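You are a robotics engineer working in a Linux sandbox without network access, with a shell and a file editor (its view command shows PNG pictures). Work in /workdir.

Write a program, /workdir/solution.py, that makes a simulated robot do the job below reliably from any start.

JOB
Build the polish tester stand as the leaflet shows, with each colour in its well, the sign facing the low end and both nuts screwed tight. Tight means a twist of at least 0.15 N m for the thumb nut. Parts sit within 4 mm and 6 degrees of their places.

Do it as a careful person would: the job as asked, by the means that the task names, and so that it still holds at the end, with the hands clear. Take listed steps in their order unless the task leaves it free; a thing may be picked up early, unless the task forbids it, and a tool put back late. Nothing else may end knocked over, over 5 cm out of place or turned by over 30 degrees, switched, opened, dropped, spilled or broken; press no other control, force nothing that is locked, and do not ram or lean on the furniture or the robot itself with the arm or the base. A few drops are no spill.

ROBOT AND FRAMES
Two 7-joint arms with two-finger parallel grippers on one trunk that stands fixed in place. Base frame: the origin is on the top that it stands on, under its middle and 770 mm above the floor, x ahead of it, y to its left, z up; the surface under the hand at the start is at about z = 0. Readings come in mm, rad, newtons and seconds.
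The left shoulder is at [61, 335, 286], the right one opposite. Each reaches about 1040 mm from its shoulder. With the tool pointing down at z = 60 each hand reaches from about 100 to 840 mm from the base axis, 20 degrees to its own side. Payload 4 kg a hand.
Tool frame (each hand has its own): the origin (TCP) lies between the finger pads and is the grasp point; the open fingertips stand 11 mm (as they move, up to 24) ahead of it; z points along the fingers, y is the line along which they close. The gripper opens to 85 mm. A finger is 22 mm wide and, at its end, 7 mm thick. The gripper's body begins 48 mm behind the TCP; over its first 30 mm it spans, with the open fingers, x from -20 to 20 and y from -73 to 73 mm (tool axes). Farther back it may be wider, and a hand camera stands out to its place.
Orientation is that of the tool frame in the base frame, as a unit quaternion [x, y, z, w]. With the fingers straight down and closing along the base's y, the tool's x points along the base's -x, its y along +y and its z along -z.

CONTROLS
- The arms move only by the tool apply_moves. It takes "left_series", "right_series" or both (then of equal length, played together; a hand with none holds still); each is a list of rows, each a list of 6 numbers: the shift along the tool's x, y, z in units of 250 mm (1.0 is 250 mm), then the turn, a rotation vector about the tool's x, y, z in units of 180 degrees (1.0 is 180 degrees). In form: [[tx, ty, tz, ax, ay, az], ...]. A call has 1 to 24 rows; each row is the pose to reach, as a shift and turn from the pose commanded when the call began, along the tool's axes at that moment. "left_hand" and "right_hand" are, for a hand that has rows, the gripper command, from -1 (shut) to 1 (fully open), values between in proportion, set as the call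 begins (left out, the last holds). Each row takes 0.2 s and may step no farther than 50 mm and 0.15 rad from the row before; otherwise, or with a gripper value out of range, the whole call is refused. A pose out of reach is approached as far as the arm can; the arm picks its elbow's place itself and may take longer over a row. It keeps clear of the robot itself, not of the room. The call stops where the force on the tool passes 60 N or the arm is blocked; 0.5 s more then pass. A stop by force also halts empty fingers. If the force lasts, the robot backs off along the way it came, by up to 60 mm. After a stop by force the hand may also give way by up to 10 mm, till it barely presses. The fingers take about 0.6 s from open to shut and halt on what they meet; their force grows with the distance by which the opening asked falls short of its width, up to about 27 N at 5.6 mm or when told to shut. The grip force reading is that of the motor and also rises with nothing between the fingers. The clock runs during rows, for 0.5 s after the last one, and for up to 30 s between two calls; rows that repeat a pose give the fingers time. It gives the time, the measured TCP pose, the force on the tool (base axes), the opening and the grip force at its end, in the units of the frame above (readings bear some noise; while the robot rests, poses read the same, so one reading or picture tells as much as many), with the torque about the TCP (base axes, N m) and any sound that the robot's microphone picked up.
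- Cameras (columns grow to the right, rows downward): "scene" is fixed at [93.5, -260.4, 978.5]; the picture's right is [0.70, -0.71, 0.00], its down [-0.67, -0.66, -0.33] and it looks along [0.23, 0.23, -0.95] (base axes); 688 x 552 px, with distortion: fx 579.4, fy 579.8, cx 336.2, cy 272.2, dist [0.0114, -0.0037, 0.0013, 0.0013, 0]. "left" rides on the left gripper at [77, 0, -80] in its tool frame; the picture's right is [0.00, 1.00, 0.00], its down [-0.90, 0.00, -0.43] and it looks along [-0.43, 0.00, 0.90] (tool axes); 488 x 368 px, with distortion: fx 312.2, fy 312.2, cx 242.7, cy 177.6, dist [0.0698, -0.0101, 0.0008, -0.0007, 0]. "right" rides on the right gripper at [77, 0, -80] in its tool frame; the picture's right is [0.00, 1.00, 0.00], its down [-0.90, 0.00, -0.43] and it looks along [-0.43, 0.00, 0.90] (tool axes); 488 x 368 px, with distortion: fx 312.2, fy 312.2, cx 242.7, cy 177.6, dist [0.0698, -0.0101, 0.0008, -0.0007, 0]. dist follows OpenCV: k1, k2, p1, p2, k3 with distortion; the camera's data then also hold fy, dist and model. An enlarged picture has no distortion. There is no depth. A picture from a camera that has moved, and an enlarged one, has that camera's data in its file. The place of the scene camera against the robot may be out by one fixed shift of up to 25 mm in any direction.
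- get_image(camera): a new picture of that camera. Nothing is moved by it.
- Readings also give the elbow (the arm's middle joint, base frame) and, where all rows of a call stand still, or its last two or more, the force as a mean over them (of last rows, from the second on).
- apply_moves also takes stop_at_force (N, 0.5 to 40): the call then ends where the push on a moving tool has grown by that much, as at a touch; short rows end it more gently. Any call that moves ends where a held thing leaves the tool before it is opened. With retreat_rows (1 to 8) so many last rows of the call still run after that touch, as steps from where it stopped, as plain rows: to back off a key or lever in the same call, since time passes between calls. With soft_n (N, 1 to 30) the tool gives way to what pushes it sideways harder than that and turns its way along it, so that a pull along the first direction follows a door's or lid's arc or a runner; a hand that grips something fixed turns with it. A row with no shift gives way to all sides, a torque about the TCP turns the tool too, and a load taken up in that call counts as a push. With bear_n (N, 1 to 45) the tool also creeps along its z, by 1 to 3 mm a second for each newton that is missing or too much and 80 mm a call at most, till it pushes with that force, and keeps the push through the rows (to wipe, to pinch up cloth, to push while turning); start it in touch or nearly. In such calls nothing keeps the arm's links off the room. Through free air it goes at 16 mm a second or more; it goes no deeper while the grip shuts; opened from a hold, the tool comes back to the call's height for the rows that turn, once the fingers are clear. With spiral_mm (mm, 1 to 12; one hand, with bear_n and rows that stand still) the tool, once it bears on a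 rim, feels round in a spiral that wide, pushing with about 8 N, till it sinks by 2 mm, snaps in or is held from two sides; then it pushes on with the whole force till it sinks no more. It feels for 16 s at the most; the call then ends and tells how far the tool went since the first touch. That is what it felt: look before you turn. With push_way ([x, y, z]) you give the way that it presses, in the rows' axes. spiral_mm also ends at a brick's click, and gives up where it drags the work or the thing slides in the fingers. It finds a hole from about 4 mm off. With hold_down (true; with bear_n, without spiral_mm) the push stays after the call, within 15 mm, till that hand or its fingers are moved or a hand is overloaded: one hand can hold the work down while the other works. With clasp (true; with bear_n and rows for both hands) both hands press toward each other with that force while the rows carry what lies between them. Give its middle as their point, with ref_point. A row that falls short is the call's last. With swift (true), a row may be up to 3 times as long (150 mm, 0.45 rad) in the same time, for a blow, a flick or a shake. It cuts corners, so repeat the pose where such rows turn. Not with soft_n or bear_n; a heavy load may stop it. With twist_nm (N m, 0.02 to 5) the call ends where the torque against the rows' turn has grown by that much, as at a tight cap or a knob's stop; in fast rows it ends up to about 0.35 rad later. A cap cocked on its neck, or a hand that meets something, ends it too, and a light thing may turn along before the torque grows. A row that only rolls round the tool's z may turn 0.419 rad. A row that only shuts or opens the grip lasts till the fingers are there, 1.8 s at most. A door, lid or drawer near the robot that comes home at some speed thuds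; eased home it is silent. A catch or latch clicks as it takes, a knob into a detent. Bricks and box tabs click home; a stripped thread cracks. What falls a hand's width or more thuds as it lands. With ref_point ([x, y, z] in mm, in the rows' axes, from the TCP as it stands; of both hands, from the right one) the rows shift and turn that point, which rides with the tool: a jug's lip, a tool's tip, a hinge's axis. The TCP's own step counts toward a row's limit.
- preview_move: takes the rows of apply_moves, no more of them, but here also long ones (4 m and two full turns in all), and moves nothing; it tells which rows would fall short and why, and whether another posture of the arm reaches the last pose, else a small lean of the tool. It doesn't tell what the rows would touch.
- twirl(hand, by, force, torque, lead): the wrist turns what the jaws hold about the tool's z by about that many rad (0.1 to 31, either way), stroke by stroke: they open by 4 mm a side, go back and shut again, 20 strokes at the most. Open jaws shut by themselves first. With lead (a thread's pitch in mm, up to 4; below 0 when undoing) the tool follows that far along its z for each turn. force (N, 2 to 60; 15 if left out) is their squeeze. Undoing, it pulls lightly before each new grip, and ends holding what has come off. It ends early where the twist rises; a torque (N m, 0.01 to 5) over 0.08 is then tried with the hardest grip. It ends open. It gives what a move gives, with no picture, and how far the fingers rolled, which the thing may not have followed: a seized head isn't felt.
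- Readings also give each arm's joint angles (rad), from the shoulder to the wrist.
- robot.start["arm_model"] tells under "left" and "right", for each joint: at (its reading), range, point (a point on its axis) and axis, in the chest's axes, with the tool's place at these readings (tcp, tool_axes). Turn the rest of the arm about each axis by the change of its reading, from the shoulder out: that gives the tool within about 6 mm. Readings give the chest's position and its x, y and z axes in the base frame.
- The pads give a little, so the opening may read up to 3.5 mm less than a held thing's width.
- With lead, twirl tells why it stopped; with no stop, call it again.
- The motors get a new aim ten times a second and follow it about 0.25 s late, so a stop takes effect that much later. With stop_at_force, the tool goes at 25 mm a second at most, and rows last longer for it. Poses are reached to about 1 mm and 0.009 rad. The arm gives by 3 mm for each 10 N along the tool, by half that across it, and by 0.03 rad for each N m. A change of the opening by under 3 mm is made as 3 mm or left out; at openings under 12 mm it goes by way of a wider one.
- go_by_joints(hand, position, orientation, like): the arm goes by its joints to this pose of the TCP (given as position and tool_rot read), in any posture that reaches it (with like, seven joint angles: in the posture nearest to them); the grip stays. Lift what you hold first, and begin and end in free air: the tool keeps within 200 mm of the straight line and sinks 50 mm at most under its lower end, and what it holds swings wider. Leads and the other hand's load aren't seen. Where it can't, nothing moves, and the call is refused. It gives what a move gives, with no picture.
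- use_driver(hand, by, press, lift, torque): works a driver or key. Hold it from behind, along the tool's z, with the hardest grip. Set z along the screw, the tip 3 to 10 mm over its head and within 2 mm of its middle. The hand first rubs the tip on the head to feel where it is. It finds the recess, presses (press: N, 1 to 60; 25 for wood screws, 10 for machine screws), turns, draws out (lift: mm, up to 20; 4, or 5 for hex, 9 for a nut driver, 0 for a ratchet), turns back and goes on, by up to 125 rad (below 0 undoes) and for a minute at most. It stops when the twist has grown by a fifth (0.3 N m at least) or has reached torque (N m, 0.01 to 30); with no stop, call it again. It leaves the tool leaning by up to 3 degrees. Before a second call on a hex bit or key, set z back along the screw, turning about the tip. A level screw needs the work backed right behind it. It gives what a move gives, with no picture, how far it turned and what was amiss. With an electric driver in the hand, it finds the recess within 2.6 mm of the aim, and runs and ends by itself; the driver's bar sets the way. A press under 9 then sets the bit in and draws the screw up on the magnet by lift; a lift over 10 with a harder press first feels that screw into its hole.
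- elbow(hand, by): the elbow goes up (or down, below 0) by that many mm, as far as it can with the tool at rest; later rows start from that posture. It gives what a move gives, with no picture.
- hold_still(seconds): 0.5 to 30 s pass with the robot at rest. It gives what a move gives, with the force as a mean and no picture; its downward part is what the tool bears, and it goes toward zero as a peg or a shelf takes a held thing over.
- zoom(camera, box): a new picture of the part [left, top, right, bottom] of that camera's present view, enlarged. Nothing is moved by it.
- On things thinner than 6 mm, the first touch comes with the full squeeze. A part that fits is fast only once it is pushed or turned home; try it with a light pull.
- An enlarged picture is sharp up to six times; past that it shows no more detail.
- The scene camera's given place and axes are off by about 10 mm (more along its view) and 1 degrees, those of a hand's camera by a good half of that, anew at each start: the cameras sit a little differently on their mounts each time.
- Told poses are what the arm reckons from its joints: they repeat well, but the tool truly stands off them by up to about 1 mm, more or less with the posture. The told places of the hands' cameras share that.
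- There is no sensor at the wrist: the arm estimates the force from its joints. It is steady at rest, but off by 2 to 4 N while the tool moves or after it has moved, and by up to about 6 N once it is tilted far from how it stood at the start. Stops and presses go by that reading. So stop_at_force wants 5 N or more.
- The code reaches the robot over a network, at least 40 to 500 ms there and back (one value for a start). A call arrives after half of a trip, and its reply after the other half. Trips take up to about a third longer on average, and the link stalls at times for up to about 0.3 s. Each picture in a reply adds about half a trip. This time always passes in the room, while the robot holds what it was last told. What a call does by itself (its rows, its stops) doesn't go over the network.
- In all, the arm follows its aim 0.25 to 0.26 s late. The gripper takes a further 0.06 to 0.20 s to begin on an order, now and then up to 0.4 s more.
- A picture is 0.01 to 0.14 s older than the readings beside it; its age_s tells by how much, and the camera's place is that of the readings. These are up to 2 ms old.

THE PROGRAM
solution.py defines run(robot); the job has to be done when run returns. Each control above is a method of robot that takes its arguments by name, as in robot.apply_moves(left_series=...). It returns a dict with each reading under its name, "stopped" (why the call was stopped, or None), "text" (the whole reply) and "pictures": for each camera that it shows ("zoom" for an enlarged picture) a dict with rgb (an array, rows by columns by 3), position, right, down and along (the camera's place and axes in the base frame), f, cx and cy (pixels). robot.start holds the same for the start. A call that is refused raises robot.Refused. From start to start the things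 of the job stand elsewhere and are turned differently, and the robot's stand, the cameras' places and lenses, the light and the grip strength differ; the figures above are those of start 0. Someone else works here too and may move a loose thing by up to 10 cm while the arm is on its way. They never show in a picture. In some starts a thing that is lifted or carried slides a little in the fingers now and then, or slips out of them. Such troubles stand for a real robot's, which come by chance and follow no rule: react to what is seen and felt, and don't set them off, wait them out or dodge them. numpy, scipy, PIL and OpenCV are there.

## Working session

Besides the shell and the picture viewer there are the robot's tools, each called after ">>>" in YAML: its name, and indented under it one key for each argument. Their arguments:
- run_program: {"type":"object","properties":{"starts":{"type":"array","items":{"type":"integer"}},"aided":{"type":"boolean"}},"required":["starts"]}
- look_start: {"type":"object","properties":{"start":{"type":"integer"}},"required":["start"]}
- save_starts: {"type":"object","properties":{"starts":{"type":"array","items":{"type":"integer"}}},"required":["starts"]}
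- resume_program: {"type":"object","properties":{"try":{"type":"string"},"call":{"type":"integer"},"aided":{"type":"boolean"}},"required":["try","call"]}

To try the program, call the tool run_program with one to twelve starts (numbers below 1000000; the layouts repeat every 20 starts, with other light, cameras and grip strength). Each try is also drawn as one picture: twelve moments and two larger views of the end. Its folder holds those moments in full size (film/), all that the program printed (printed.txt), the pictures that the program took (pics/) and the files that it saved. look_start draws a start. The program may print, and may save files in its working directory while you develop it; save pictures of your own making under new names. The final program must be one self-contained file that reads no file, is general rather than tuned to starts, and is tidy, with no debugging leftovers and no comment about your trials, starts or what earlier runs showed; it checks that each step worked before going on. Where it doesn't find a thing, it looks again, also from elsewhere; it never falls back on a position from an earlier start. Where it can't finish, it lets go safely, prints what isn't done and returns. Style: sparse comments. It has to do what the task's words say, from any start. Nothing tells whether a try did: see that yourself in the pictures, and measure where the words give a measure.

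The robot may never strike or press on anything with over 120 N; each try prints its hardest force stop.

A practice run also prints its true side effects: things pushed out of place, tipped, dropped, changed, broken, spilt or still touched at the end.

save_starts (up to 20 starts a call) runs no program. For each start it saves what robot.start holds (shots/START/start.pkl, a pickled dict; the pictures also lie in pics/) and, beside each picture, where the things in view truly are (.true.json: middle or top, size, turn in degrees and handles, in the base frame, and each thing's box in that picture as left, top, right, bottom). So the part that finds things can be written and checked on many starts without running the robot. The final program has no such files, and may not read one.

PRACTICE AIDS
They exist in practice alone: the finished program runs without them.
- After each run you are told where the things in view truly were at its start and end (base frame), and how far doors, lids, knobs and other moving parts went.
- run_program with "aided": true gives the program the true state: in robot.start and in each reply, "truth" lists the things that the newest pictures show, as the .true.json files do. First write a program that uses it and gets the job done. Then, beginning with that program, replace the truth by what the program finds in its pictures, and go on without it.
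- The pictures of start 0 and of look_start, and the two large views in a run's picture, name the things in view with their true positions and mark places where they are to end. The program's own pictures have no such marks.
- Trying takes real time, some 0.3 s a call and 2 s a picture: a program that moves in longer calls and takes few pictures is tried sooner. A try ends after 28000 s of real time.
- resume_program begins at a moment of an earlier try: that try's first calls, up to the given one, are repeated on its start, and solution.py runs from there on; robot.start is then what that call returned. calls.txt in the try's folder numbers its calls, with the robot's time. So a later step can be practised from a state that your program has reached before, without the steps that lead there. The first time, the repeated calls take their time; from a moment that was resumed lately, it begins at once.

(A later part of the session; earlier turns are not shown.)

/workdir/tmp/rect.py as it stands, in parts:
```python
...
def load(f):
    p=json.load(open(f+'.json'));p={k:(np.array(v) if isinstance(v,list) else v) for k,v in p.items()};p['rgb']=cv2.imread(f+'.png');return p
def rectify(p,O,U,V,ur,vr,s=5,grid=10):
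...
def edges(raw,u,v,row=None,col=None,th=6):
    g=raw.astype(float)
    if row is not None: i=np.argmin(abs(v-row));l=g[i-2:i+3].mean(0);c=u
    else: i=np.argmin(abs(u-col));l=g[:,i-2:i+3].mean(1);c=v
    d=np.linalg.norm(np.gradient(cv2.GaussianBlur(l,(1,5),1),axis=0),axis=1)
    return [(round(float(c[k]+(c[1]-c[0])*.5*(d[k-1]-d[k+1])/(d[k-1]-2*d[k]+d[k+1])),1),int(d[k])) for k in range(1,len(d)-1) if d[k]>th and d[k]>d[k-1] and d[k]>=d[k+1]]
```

View /workdir/tmp/a.png

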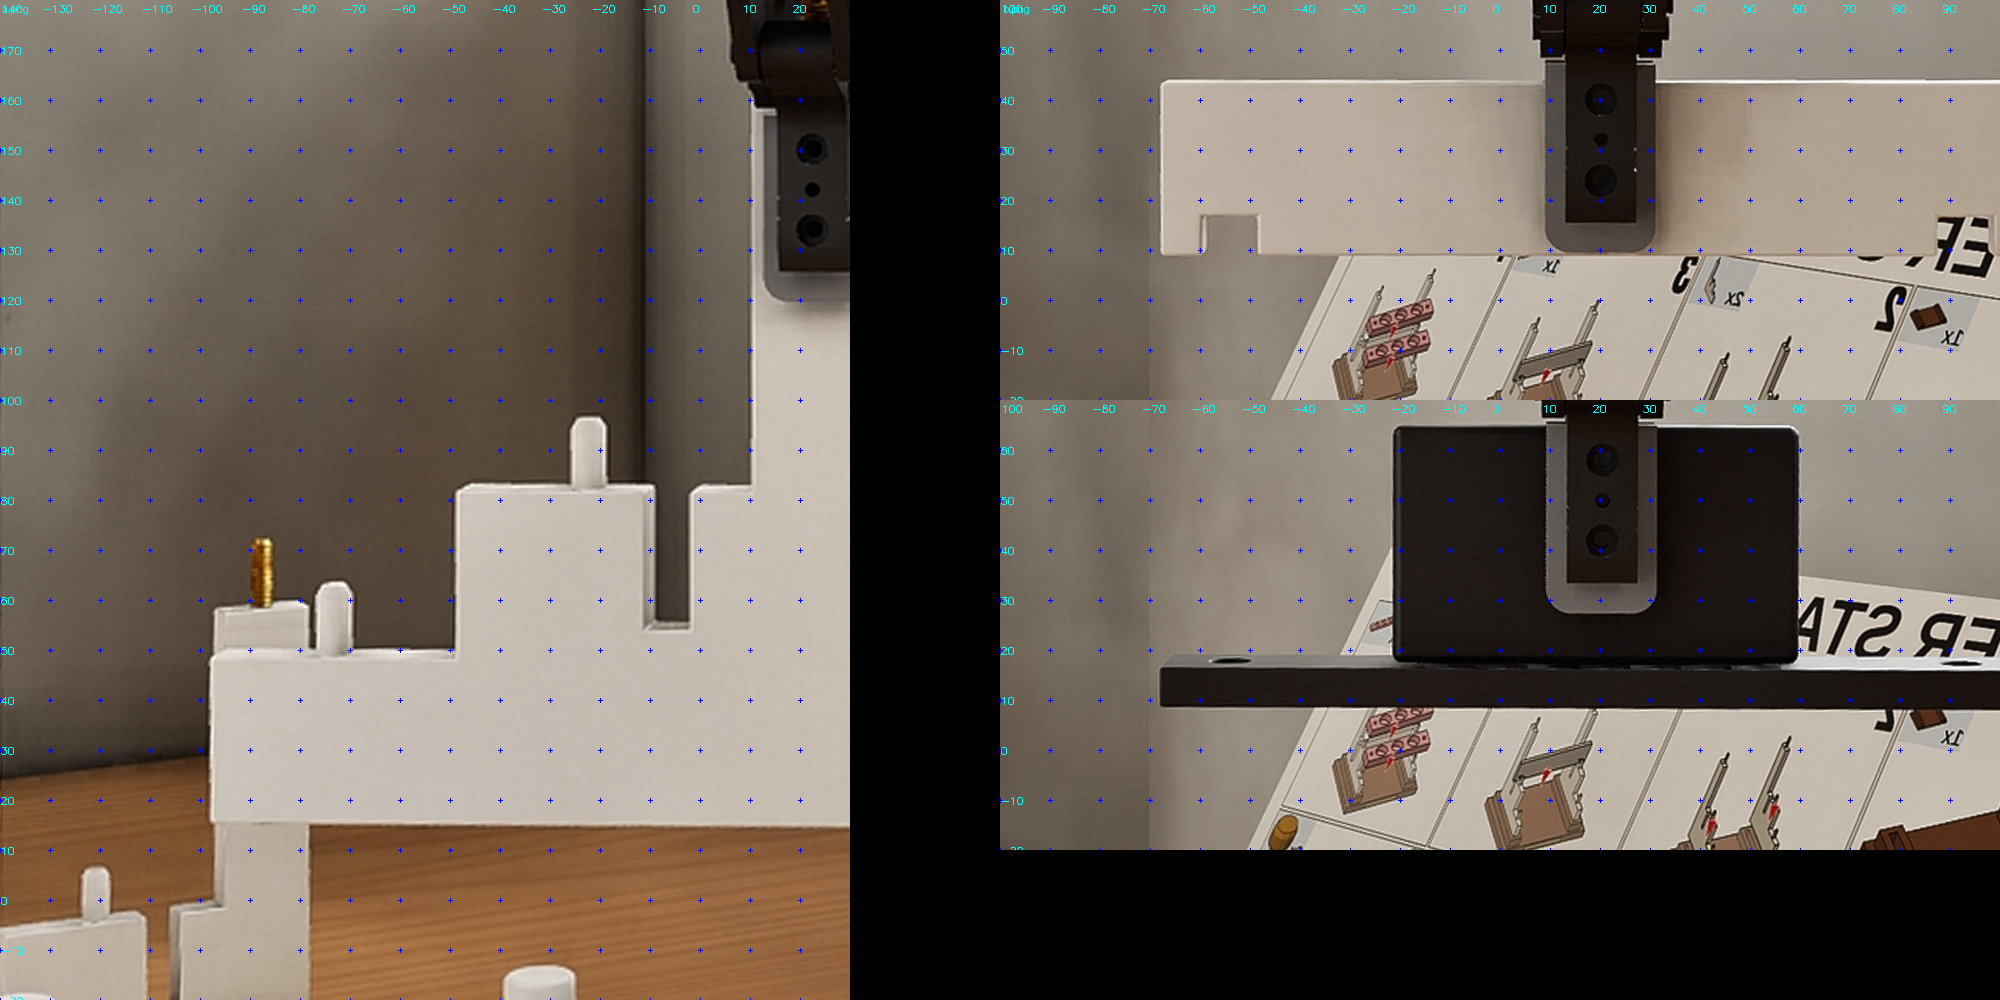

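```bash
cd /workdir
cat > tmp/t.py <<'E'
exec(open('tmp/rect.py').read())
az=np.arctan2(330-806.8,380-25)
U=np.array([np.cos(az+np.pi/2),np.sin(az+np.pi/2),0]);Z=np.array([0,0,1.]);N=np.array([np.cos(az),np.sin(az),0])
p=load('runs/005_start7/pics/073_zoom')
im,raw,u,v=rectify(p,np.array([400,50,300-132])-5*N,U,Z,(-140,60),(-20,200))
for r in(30,90,110):print('row',r,edges(raw,u,v,row=r,th=20))
for c in(-73,-60,-22,-6,5,):print('col',c,edges(raw,u,v,col=c,th=20))
p=load('runs/005_start7/pics/011_zoom')
im,raw,u,v=rectify(p,np.array([380,330,308-26])-4*N,U,Z,(-100,130),(-20,60))
for r in(13,30):print('row',r,edges(raw,u,v,row=r,th=10))
for c in(-54,-30):print('col',c,edges(raw,u,v,col=c,th=4))
E
python3 tmp/t.py
cat > src/a_geom.py <<'E'
import cv2
import numpy as np
from scipy.spatial.transform import Rotation

HANDS = ("left", "right")
UP = np.array([0.0, 0.0, 1.0])
rad = np.radians


# ---------------------------------------------------------------- geometry

def unit(v):
    v = np.asarray(v, float)
    return v / (np.linalg.norm(v, axis=-1, keepdims=True) + 1e-12)


def wrap(a):
    return (a + np.pi) % (2 * np.pi) - np.pi


def pose(p=(0, 0, 0), R=np.eye(3)):
    T = np.eye(4)
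    T[:3, :3], T[:3, 3] = R, p
    return T


def turn(w):
    return Rotation.from_rotvec(w).as_matrix()


def turn_of(R):
    return Rotation.from_matrix(R[..., :3, :3]).as_rotvec()


def rx(a):
    return pose(R=turn([a, 0, 0]))


def ry(a):
    return pose(R=turn([0, a, 0]))


def rz(a):
    return pose(R=turn([0, 0, a]))


def at(x=0.0, y=0.0, z=0.0):
    return pose((x, y, z))


def inv(T):
    return pose(-T[:3, :3].T @ T[:3, 3], T[:3, :3].T)


def carry(T, P):
    """Points P (n, 3) taken through one pose or a stack of poses."""
    return np.asarray(P, float) @ np.swapaxes(T[..., :3, :3], -1, -2) + T[..., None, :3, 3]


def place(T, p):
    return T[:3, :3] @ np.asarray(p, float) + T[:3, 3]


def heading(T):
    return np.arctan2(T[1, 0], T[0, 0])


def apart(A, B):
    """Distance (mm) and angle (rad) between two poses."""
    return np.linalg.norm(A[:3, 3] - B[:3, 3]), np.linalg.norm(turn_of(A[:3, :3].T @ B[:3, :3]))


def between(A, B, s):
    w = turn_of(A[:3, :3].T @ B[:3, :3])
    return pose(A[:3, 3] * (1 - s) + B[:3, 3] * s, A[:3, :3] @ turn(w * s))


def swing_to(a, b):
    """The smallest turn, as a rotation vector, that takes direction a to direction b."""
    n = np.cross(a, b)
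    return unit(n) * np.arctan2(np.linalg.norm(n, axis=-1), np.sum(a * b, axis=-1))[..., None]


DOWN = rx(np.pi)
E
cat > exp/e3.py <<'E'
class Arm:
    def __init__(s,start,h):
        m=start['arm_model'][h];P=np.array(m['point']);s.name=h
        s.shoulder=np.array([*P[0,:2],P[1,2]])+start['chest position']
        s.L=[np.linalg.norm(P[3]-P[1]),np.linalg.norm(P[5]-P[3]),np.linalg.norm(np.array(m['tcp'])-P[5])]
        s.cmd=pose(start[h+'_position'],Rotation.from_quat(start[h+'_tool_rot']).as_matrix())
    def coords(s,T):
        w=T[:3,3]-s.L[2]*T[:3,2]-s.shoulder;phi=np.arctan2(w[1],w[0])
        R=rz(-phi)[:3,:3]@T[:3,:3];sw=swing_to(-UP,R[:,2]);Q=turn(-sw)@R
        return np.array([phi,np.hypot(w[0],w[1]),T[2,3],sw[0],sw[1],np.arctan2(Q[1,0],Q[0,0])])
    def from_coords(s,c):
        T=rz(c[0])@pose(R=turn([c[3],c[4],0]))@rz(c[5])@DOWN
        T[:2,3]=s.shoulder[:2]+c[1]*np.array([np.cos(c[0]),np.sin(c[0])])+s.L[2]*T[:2,2];T[2,3]=c[2]
        return T
    def sweep(s,A,B,step=46,ang=.3):
        a,b=s.coords(A),s.coords(B);P=[s.from_coords(a+(b-a)*t) for t in np.linspace(0,1,9)]
        n=int(np.ceil(8*max(max(d/step,w/ang) for d,w in map(apart,P,P[1:]))))
        return [s.from_coords(a+(b-a)*t) for t in np.linspace(0,1,n+1)[1:]]
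def eye(p,a,pitch=0):
    M=pose([77,0,-80],np.array([[0,1,0],[-.9028,0,-.43],[-.43,0,.9028]]).T)
    return at(*p)@rz(a)@ry(pitch)@pose(R=np.array([[0,-1,0],[-1,0,0],[0,0,-1.]]).T)@inv(M)
def run(robot):
    import time,pickle
    arms={h:Arm(robot.start,h) for h in HANDS};log=[];pics=[]
    def go(**goal):
        P={h:arms[h].sweep(arms[h].cmd,T,70,.25) for h,T in goal.items()};n=max(map(len,P.values()))+1
        for h in P:P[h]+=[P[h][-1]]*(n-len(P[h]))
        for i in range(0,n,24):
            a={}
            for h in P:
                D=[inv(arms[h].cmd)@T for T in P[h][i:i+24]];a[h+'_series']=[[*d[:3,3]/250,*turn_of(d)/np.pi] for d in D];arms[h].cmd=P[h][i:i+24][-1]
            t=time.time();r=robot.apply_moves(swift=True,**a)
            for h in P:
                M=pose(r[h+'_position'],Rotation.from_quat(r[h+'_tool_rot']).as_matrix());d=apart(M,arms[h].cmd)
                log.append('%s n=%d t=%.1f real=%.1f err %.1f %.2f q %s %s'%(h,n,r['t'],time.time()-t,d[0],np.degrees(d[1]),r[h+'_joint angles'],[l for l in r['text'].split('\n') if 'reach' in l or 'stopped' in l]))
                if d[0]>3 or r['stopped']:arms[h].cmd=M
        return r
    truth=[]
    def shot(h,box=None):
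        r=robot.zoom(camera=h,box=box) if box else robot.get_image(camera=h)
        p=dict(r['pictures']['zoom' if box else h]);p['hand']=h;pics.append(p);truth.append(r.get('truth'))
    go(left=eye([330,220,520],0),right=eye([330,-290,520],0));shot('left');shot('right')
    go(left=eye([260,280,460],rad(-90)),right=eye([400,-340,460],rad(90)));shot('left');shot('right')
    B=[t for l in truth+[robot.start['truth']] for t in l if t['name']=='tester stand base'][0]['centre'][:2]
    for h,o,s in(('left','right',1),('right','left',-1)):
        phi=np.arctan2(*(np.array(B)-arms[h].shoulder[:2])[::-1])
        for k,(tw,pitch) in enumerate(((-90*s,0),(0,15),(90*s,0))):
            a=phi+rad(tw);d=330*np.sin(rad(pitch))
            g={h:eye([B[0]+d*np.cos(a),B[1]+d*np.sin(a),350],a,rad(pitch))}
            if k==0:g[o]=at(330,-480*s,380)@DOWN
            go(**g);shot(h,[100,76,388,292])
    pickle.dump((pics,truth),open('data.pkl','wb'));open('log.txt','w').write('\n'.join(log))
E
cat src/a_geom.py exp/e3.py > solution.py
```

```text
row 30 [(-98.1, 99), (-97.3, 22), (35.4, 83)]
row 90 [(-25.9, 64), (-19.7, 23), (-18.8, 80), (10.1, 58), (35.4, 60)]
row 110 [(10.3, 57), (35.4, 56)]
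col -73 [(63.8, 91), (62.8, 22), (15.2, 51)]
col -60 [(50.2, 75), (15.2, 53)]
col -22 [(96.7, 75), (82.1, 23), (14.9, 43)]
col -6 [(55.7, 48), (54.1, 41), (14.9, 44)]
col 5 [(83.1, 67), (14.9, 40)]
row 13 [(-68.0, 54), (-67.3, 15), (-60.3, 24), (-59.6, 38), (-58.8, 39), (-48.6, 39), (-47.8, 11), (9.2, 35), (30.8, 20), (87.4, 19), (89.7, 90), (91.5, 89), (97.6, 22), (98.8, 16), (99.4, 10), (105.6, 90)]
row 30 [(-68.0, 56), (-67.3, 14), (9.0, 28), (13.1, 24), (26.6, 24), (27.3, 17), (31.0, 23), (103.6, 91)]
col -54 [(44.1, 47), (43.4, 19), (17.2, 18)]
col -30 [(44.8, 4), (44.1, 51), (43.4, 27), (9.5, 16), (8.9, 21), (8.2, 5), (6.7, 7), (-8.4, 7), (-9.7, 4), (-11.6, 15), (-12.3, 23), (-12.9, 6), (-14.0, 7), (-15.3, 10)]
```

>>> run_program:
  starts: [0,5,6,16]
  aided: true

```text
start 0: the program ran to its end; ended at 23 s after 18 calls; force stops 0; side effects: none; picture: runs/006_start0/film.png
truly, at the start (base frame, mm): tester stand base middle [332.0, 13.0, 14.0], turned -18.0 degrees; stepped side middle [355.0, -280.0, 93.0], turned -90.0 degrees; well tray middle [172.0, 240.0, 16.0], turned 81.0 degrees; stepped side middle [355.0, -335.0, 93.0], turned -90.0 degrees; well tray middle [254.0, 316.0, 16.0], turned 90.0 degrees; notched brace middle [323.0, 262.0, 26.0], turned -93.0 degrees; header sign middle [410.0, 230.0, 36.0], turned 84.0 degrees; red polish tester middle [438.0, -193.0, 44.0], turned 4.0 degrees; orange polish tester middle [311.0, -237.0, 44.0], turned -126.0 degrees; yellow polish tester middle [286.0, -164.0, 44.0], turned 73.0 degrees; green polish tester middle [340.0, -173.0, 44.0], turned -16.0 degrees; blue polish tester middle [126.0, -155.0, 15.0], turned -92.0 degrees; purple polish tester middle [412.0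, -137.0, 44.0], turned 107.0 degrees; thumb nut middle [210.0, -218.0, 18.0], turned 171.0 degrees; thumb nut middle [219.0, -399.0, 10.0], turned 108.0 degrees; leaflet middle [649.0, -63.0, 133.0], turned -90.0 degrees
truly, at the end (base frame, mm): tester stand base middle [332.0, 13.0, 14.0], turned -18.0 degrees; stepped side middle [355.0, -280.0, 93.0], turned -90.0 degrees; well tray middle [172.0, 240.0, 16.0], turned 81.0 degrees; stepped side middle [355.0, -335.0, 93.0], turned -90.0 degrees; well tray middle [254.0, 316.0, 16.0], turned 90.0 degrees; notched brace middle [323.0, 262.0, 26.0], turned -93.0 degrees; header sign middle [410.0, 230.0, 36.0], turned 84.0 degrees; red polish tester middle [438.0, -193.0, 44.0], turned 4.0 degrees; orange polish tester middle [311.0, -237.0, 44.0], turned -126.0 degrees; yellow polish tester middle [286.0, -164.0, 44.0], turned 73.0 degrees; green polish tester middle [340.0, -173.0, 44.0], turned -16.0 degrees; blue polish tester middle [126.0, -155.0, 15.0], turned -92.0 degrees; purple polish tester middle [412.0, -137.0, 44.0], turned 107.0 degrees; thumb nut middle [210.0, -218.0, 18.0], turned 171.0 degrees; thumb nut middle [219.0, -399.0, 10.0], turned 108.0 degrees; stand parts board middle [289.0, 264.0, 10.0], turned -93.0 degrees
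truly, parts that move: white drawer unit top drawer slides from 0 (shut) to 250 (open) mm: -0 at the start, -0 to -0 on the way, -0 at the end

start 5: the program ran to its end; ended at 28 s after 18 calls; force stops 0; side effects: none; picture: runs/006_start5/film.png
truly, at the start (base frame, mm): tester stand base middle [328.0, 93.0, 14.0], turned -63.0 degrees; stepped side middle [405.0, -230.0, 93.0], turned -90.0 degrees; well tray middle [227.0, 337.0, 16.0], turned -90.0 degrees; stepped side middle [405.0, -285.0, 93.0], turned -90.0 degrees; well tray middle [300.0, 352.0, 16.0], turned -90.0 degrees; notched brace middle [371.0, 337.0, 26.0], turned -90.0 degrees; header sign middle [464.0, 334.0, 36.0], turned -102.0 degrees; red polish tester middle [487.0, -152.0, 44.0], turned -154.0 degrees; orange polish tester middle [526.0, -91.0, 33.0], turned 90.0 degrees; yellow polish tester middle [350.0, -100.0, 44.0], turned -90.0 degrees; green polish tester middle [174.0, -134.0, 16.0], turned 94.0 degrees; blue polish tester middle [409.0, -147.0, 44.0], turned 175.0 degrees; purple polish tester middle [286.0, -119.0, 44.0], turned 112.0 degrees; thumb nut middle [345.0, -181.0, 18.0], turned 55.0 degrees; thumb nut middle [293.0, -304.0, 18.0], turned 162.0 degrees; polish board middle [365.0, -190.0, 10.0], turned -90.0 degrees
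truly, at the end (base frame, mm): tester stand base middle [328.0, 93.0, 14.0], turned -63.0 degrees; stepped side middle [405.0, -230.0, 93.0], turned -90.0 degrees; well tray middle [227.0, 337.0, 16.0], turned -90.0 degrees; stepped side middle [405.0, -285.0, 93.0], turned -90.0 degrees; well tray middle [300.0, 352.0, 16.0], turned -90.0 degrees; notched brace middle [371.0, 337.0, 26.0], turned -90.0 degrees; header sign middle [464.0, 334.0, 36.0], turned -102.0 degrees; red polish tester middle [487.0, -152.0, 44.0], turned -154.0 degrees; orange polish tester middle [526.0, -91.0, 33.0], turned 90.0 degrees; yellow polish tester middle [350.0, -100.0, 44.0], turned -90.0 degrees; green polish tester middle [174.0, -134.0, 16.0], turned 94.0 degrees; blue polish tester middle [409.0, -147.0, 44.0], turned 175.0 degrees; purple polish tester middle [286.0, -119.0, 44.0], turned 112.0 degrees; thumb nut middle [345.0, -181.0, 18.0], turned 55.0 degrees; thumb nut middle [293.0, -304.0, 18.0], turned 162.0 degrees; stand parts board middle [337.0, 337.0, 10.0], turned -90.0 degrees
truly, parts that move: white drawer unit top drawer slides from 0 (shut) to 250 (open) mm: -0 at the start, -0 to -0 on the way, -0 at the end

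start 6: the program ran to its end; ended at 32 s after 18 calls; force stops 0; side effects: none; picture: runs/006_start6/film.png
truly, at the start (base frame, mm): tester stand base middle [211.0, -126.0, 14.0], turned 150.0 degrees; stepped side middle [305.0, -430.0, 93.0], turned -90.0 degrees; well tray middle [125.0, 155.0, 16.0], turned 71.0 degrees; stepped side middle [305.0, -485.0, 93.0], turned -90.0 degrees; well tray middle [218.0, 113.0, 16.0], turned -90.0 degrees; notched brace middle [288.0, 114.0, 26.0], turned -90.0 degrees; header sign middle [434.0, 123.0, 8.0], turned -94.0 degrees; red polish tester middle [311.0, -287.0, 44.0], turned -155.0 degrees; orange polish tester middle [154.0, -334.0, 44.0], turned 2.0 degrees; yellow polish tester middle [374.0, -353.0, 44.0], turned -157.0 degrees; green polish tester middle [249.0, -290.0, 44.0], turned -50.0 degrees; blue polish tester middle [286.0, -387.0, 44.0], turned -159.0 degrees; purple polish tester middle [220.0, -384.0, 44.0], turned -178.0 degrees; thumb nut middle [170.0, -425.0, 18.0], turned -90.0 degrees; thumb nut middle [164.0, -504.0, 18.0], turned -134.0 degrees; leaflet middle [547.0, -51.0, 133.0], turned -95.0 degrees
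truly, at the end (base frame, mm): tester stand base middle [211.0, -126.0, 14.0], turned 150.0 degrees; stepped side middle [305.0, -430.0, 93.0], turned -90.0 degrees; well tray middle [125.0, 155.0, 16.0], turned 71.0 degrees; stepped side middle [305.0, -485.0, 93.0], turned -90.0 degrees; well tray middle [218.0, 113.0, 16.0], turned -90.0 degrees; notched brace middle [288.0, 114.0, 26.0], turned -90.0 degrees; header sign middle [434.0, 123.0, 8.0], turned -94.0 degrees; red polish tester middle [311.0, -287.0, 44.0], turned -155.0 degrees; orange polish tester middle [154.0, -334.0, 44.0], turned 2.0 degrees; yellow polish tester middle [374.0, -353.0, 44.0], turned -157.0 degrees; green polish tester middle [249.0, -290.0, 44.0], turned -50.0 degrees; purple polish tester middle [220.0, -384.0, 44.0], turned -178.0 degrees; thumb nut middle [170.0, -425.0, 18.0], turned -90.0 degrees; stand parts board middle [254.0, 114.0, 10.0], turned -90.0 degrees; polish board middle [265.0, -390.0, 10.0], turned -90.0 degrees; leaflet middle [547.0, -51.0, 133.0], turned -95.0 degrees

start 16: the program ran to its end; ended at 23 s after 18 calls; force stops 0; side effects: none; picture: runs/006_start16/film.png
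truly, at the start (base frame, mm): tester stand base middle [345.0, 95.0, 14.0], turned -112.0 degrees; stepped side middle [405.0, -230.0, 93.0], turned -90.0 degrees; well tray middle [233.0, 384.0, 16.0], turned 78.0 degrees; stepped side middle [405.0, -285.0, 93.0], turned -90.0 degrees; well tray middle [323.0, 345.0, 16.0], turned -85.0 degrees; notched brace middle [393.0, 351.0, 26.0], turned -85.0 degrees; header sign middle [467.0, 324.0, 36.0], turned 102.0 degrees; red polish tester middle [536.0, -85.0, 25.0], turned 97.0 degrees; orange polish tester middle [237.0, -152.0, 44.0], turned -72.0 degrees; yellow polish tester middle [366.0, -181.0, 44.0], turned -80.0 degrees; green polish tester middle [348.0, -101.0, 44.0], turned -172.0 degrees; blue polish tester middle [419.0, -109.0, 44.0], turned 128.0 degrees; purple polish tester middle [256.0, -90.0, 44.0], turned 125.0 degrees; thumb nut middle [291.0, -238.0, 18.0], turned -125.0 degrees; thumb nut middle [270.0, -285.0, 18.0], turned -90.0 degrees; stand parts board middle [359.0, 348.0, 10.0], turned -85.0 degrees
truly, at the end (base frame, mm): tester stand base middle [345.0, 95.0, 14.0], turned -112.0 degrees; stepped side middle [405.0, -230.0, 93.0], turned -90.0 degrees; well tray middle [233.0, 384.0, 16.0], turned 78.0 degrees; stepped side middle [405.0, -285.0, 93.0], turned -90.0 degrees; well tray middle [323.0, 345.0, 16.0], turned -85.0 degrees; notched brace middle [393.0, 351.0, 26.0], turned -85.0 degrees; header sign middle [467.0, 324.0, 36.0], turned 102.0 degrees; red polish tester middle [536.0, -85.0, 25.0], turned 97.0 degrees; orange polish tester middle [237.0, -152.0, 44.0], turned -72.0 degrees; yellow polish tester middle [366.0, -181.0, 44.0], turned -80.0 degrees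; green polish tester middle [348.0, -101.0, 44.0], turned -172.0 degrees; blue polish tester middle [419.0, -109.0, 44.0], turned 128.0 degrees; purple polish tester middle [256.0, -90.0, 44.0], turned 125.0 degrees; thumb nut middle [291.0, -238.0, 18.0], turned -125.0 degrees; thumb nut middle [270.0, -285.0, 18.0], turned -90.0 degrees; stand parts board middle [359.0, 348.0, 10.0], turned -85.0 degrees
```

```bash
cd /workdir; ls runs; ls -la --time-style=full-iso runs/*/log.txt; cat runs/*start6/log.txt
```

```text
002_start1
003_start6
004_start1
005_start7
006_start0
006_start16
006_start5
006_start6
-rw-r--r-- 1 agent agent 1289 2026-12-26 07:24:40.338862171 +0000 runs/006_start0/log.txt
-rw-r--r-- 1 agent agent 1139 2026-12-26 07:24:38.222254517 +0000 runs/006_start16/log.txt
-rw-r--r-- 1 agent agent 1135 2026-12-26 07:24:48.927855579 +0000 runs/006_start5/log.txt
-rw-r--r-- 1 agent agent 1126 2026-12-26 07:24:23.417779080 +0000 runs/006_start6/log.txt
left n=14 t=3.9 real=5.2 err 0.5 0.18 q [0.424, -0.41, -0.195, 1.899, 0.182, 1.283, -0.641] []
right n=14 t=3.9 real=5.2 err 0.4 0.42 q [0.321, -0.504, -0.021, 1.948, 0.145, 1.278, -0.347] []
left n=9 t=6.8 real=3.9 err 0.5 0.19 q [1.555, -0.949, 0.766, 1.981, 0.337, 1.548, 0.709] []
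right n=9 t=6.8 real=3.9 err 0.9 0.24 q [1.73, -0.831, 1.278, 1.625, 0.396, 1.569, 1.136] []
left n=11 t=13.7 real=9.4 err 0.8 0.23 q [0.965, 0.546, 0.087, 1.419, -0.466, 1.37, 2.073] []
right n=11 t=13.7 real=9.4 err 0.9 0.36 q [1.075, -0.241, 1.307, 1.662, 0.234, 1.55, 0.218] []
left n=8 t=16.8 real=4.1 err 1.0 0.13 q [2.026, 0.653, 1.332, 1.59, -0.75, 1.262, 0.644] []
left n=8 t=22.9 real=8.4 err 0.9 0.24 q [2.098, 0.663, 0.904, 1.44, -0.066, 1.278, -1.604] []
right n=15 t=26.6 real=5.1 err 0.5 0.13 q [2.374, -0.792, 1.333, 2.098, 0.351, 1.206, 1.288] []
left n=15 t=26.6 real=5.1 err 0.4 0.11 q [0.639, -0.08, 1.08, 1.662, 0.072, 1.52, 0.436] []
right n=8 t=29.1 real=3.3 err 0.9 0.13 q [1.501, -0.18, 0.482, 2.19, 0.12, 0.93, -0.15] []
right n=8 t=32.3 real=4.0 err 0.5 0.16 q [1.817, 0.106, 0.335, 2.077, 0.361, 1.225, -2.285] []
```

```bash
cd /workdir
cat > tmp/t.py <<'E'
import pickle,cv2,numpy as np
rows=[]
for s in(0,5,6,16):
    P,_=pickle.load(open(f'runs/006_start{s}/data.pkl','rb'))
    rows.append(np.hstack([P[i]['rgb'][:368] for i in(0,1,3)]))
cv2.imwrite('tmp/a.png',np.vstack(rows)[...,::-1])
E
python3 tmp/t.py
```

```text
(no output)
```

View /workdir/tmp/a.png

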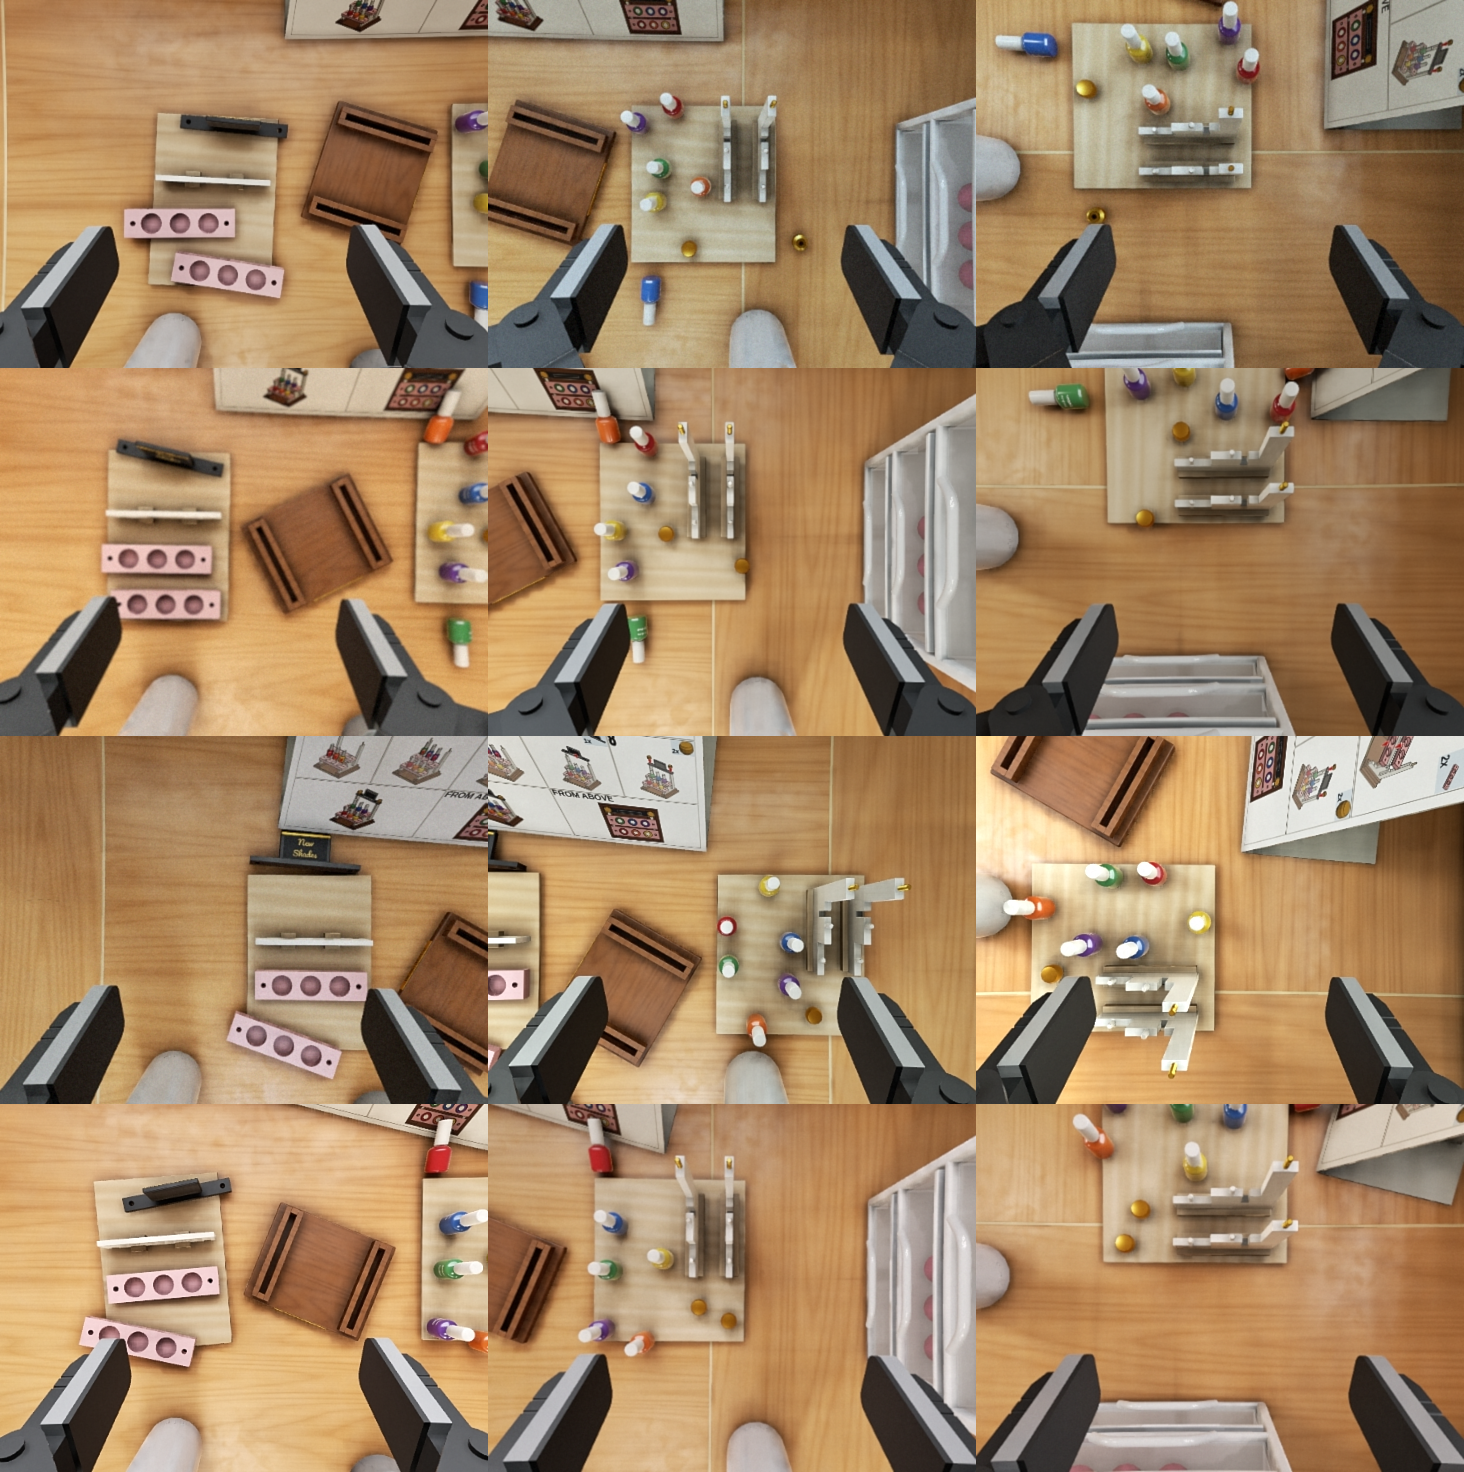

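```bash
cd /workdir; python3 - <<'E'
s=open('exp/e3.py').read()
s=s.replace("go(left=eye([330,220,520],0),right=eye([330,-290,520],0));shot('left');shot('right')","go(left=eye([310,230,540],0),right=eye([310,-300,540],0));shot('left');shot('right')")
s=s.replace("go(left=eye([260,280,460],rad(-90)),right=eye([400,-340,460],rad(90)));shot('left');shot('right')","go(left=eye([340,270,540],rad(-90)),right=eye([340,-370,540],rad(90)));shot('left');shot('right')")
s=s.replace("    pickle.dump(","""    def thing(n,k=0):
        L={tuple(t['centre']):t for l in truth for t in l if n in t['name']};return list(L.values())[k%len(L)]
    def close(h,t,d,pitch,half,tw=0):
        c=np.array(t['centre']);a=np.arctan2(*(c[:2]-arms[h].shoulder[:2])[::-1])+rad(tw);pitch=rad(pitch)
        return eye(c+d*np.array([np.sin(pitch)*np.cos(a),np.sin(pitch)*np.sin(a),np.cos(pitch)]),a,pitch)
    def box(w):return [244-w,178-w*3//4,244+w,178+w*3//4]
    go(left=close('left',thing('tray',1),230,25,0,-60),right=close('right',thing('nut',1),260,35,0));shot('left',box(160));shot('right',box(45))
    go(left=close('left',thing('sign'),260,30,0,-140),right=close('right',thing('yellow'),260,40,0,60));shot('left',box(160));shot('right',box(90))
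    pickle.dump(""")
open('exp/e3.py','w').write(s)
E
cat src/a_geom.py exp/e3.py > solution.py
```

```text
(no output)
```

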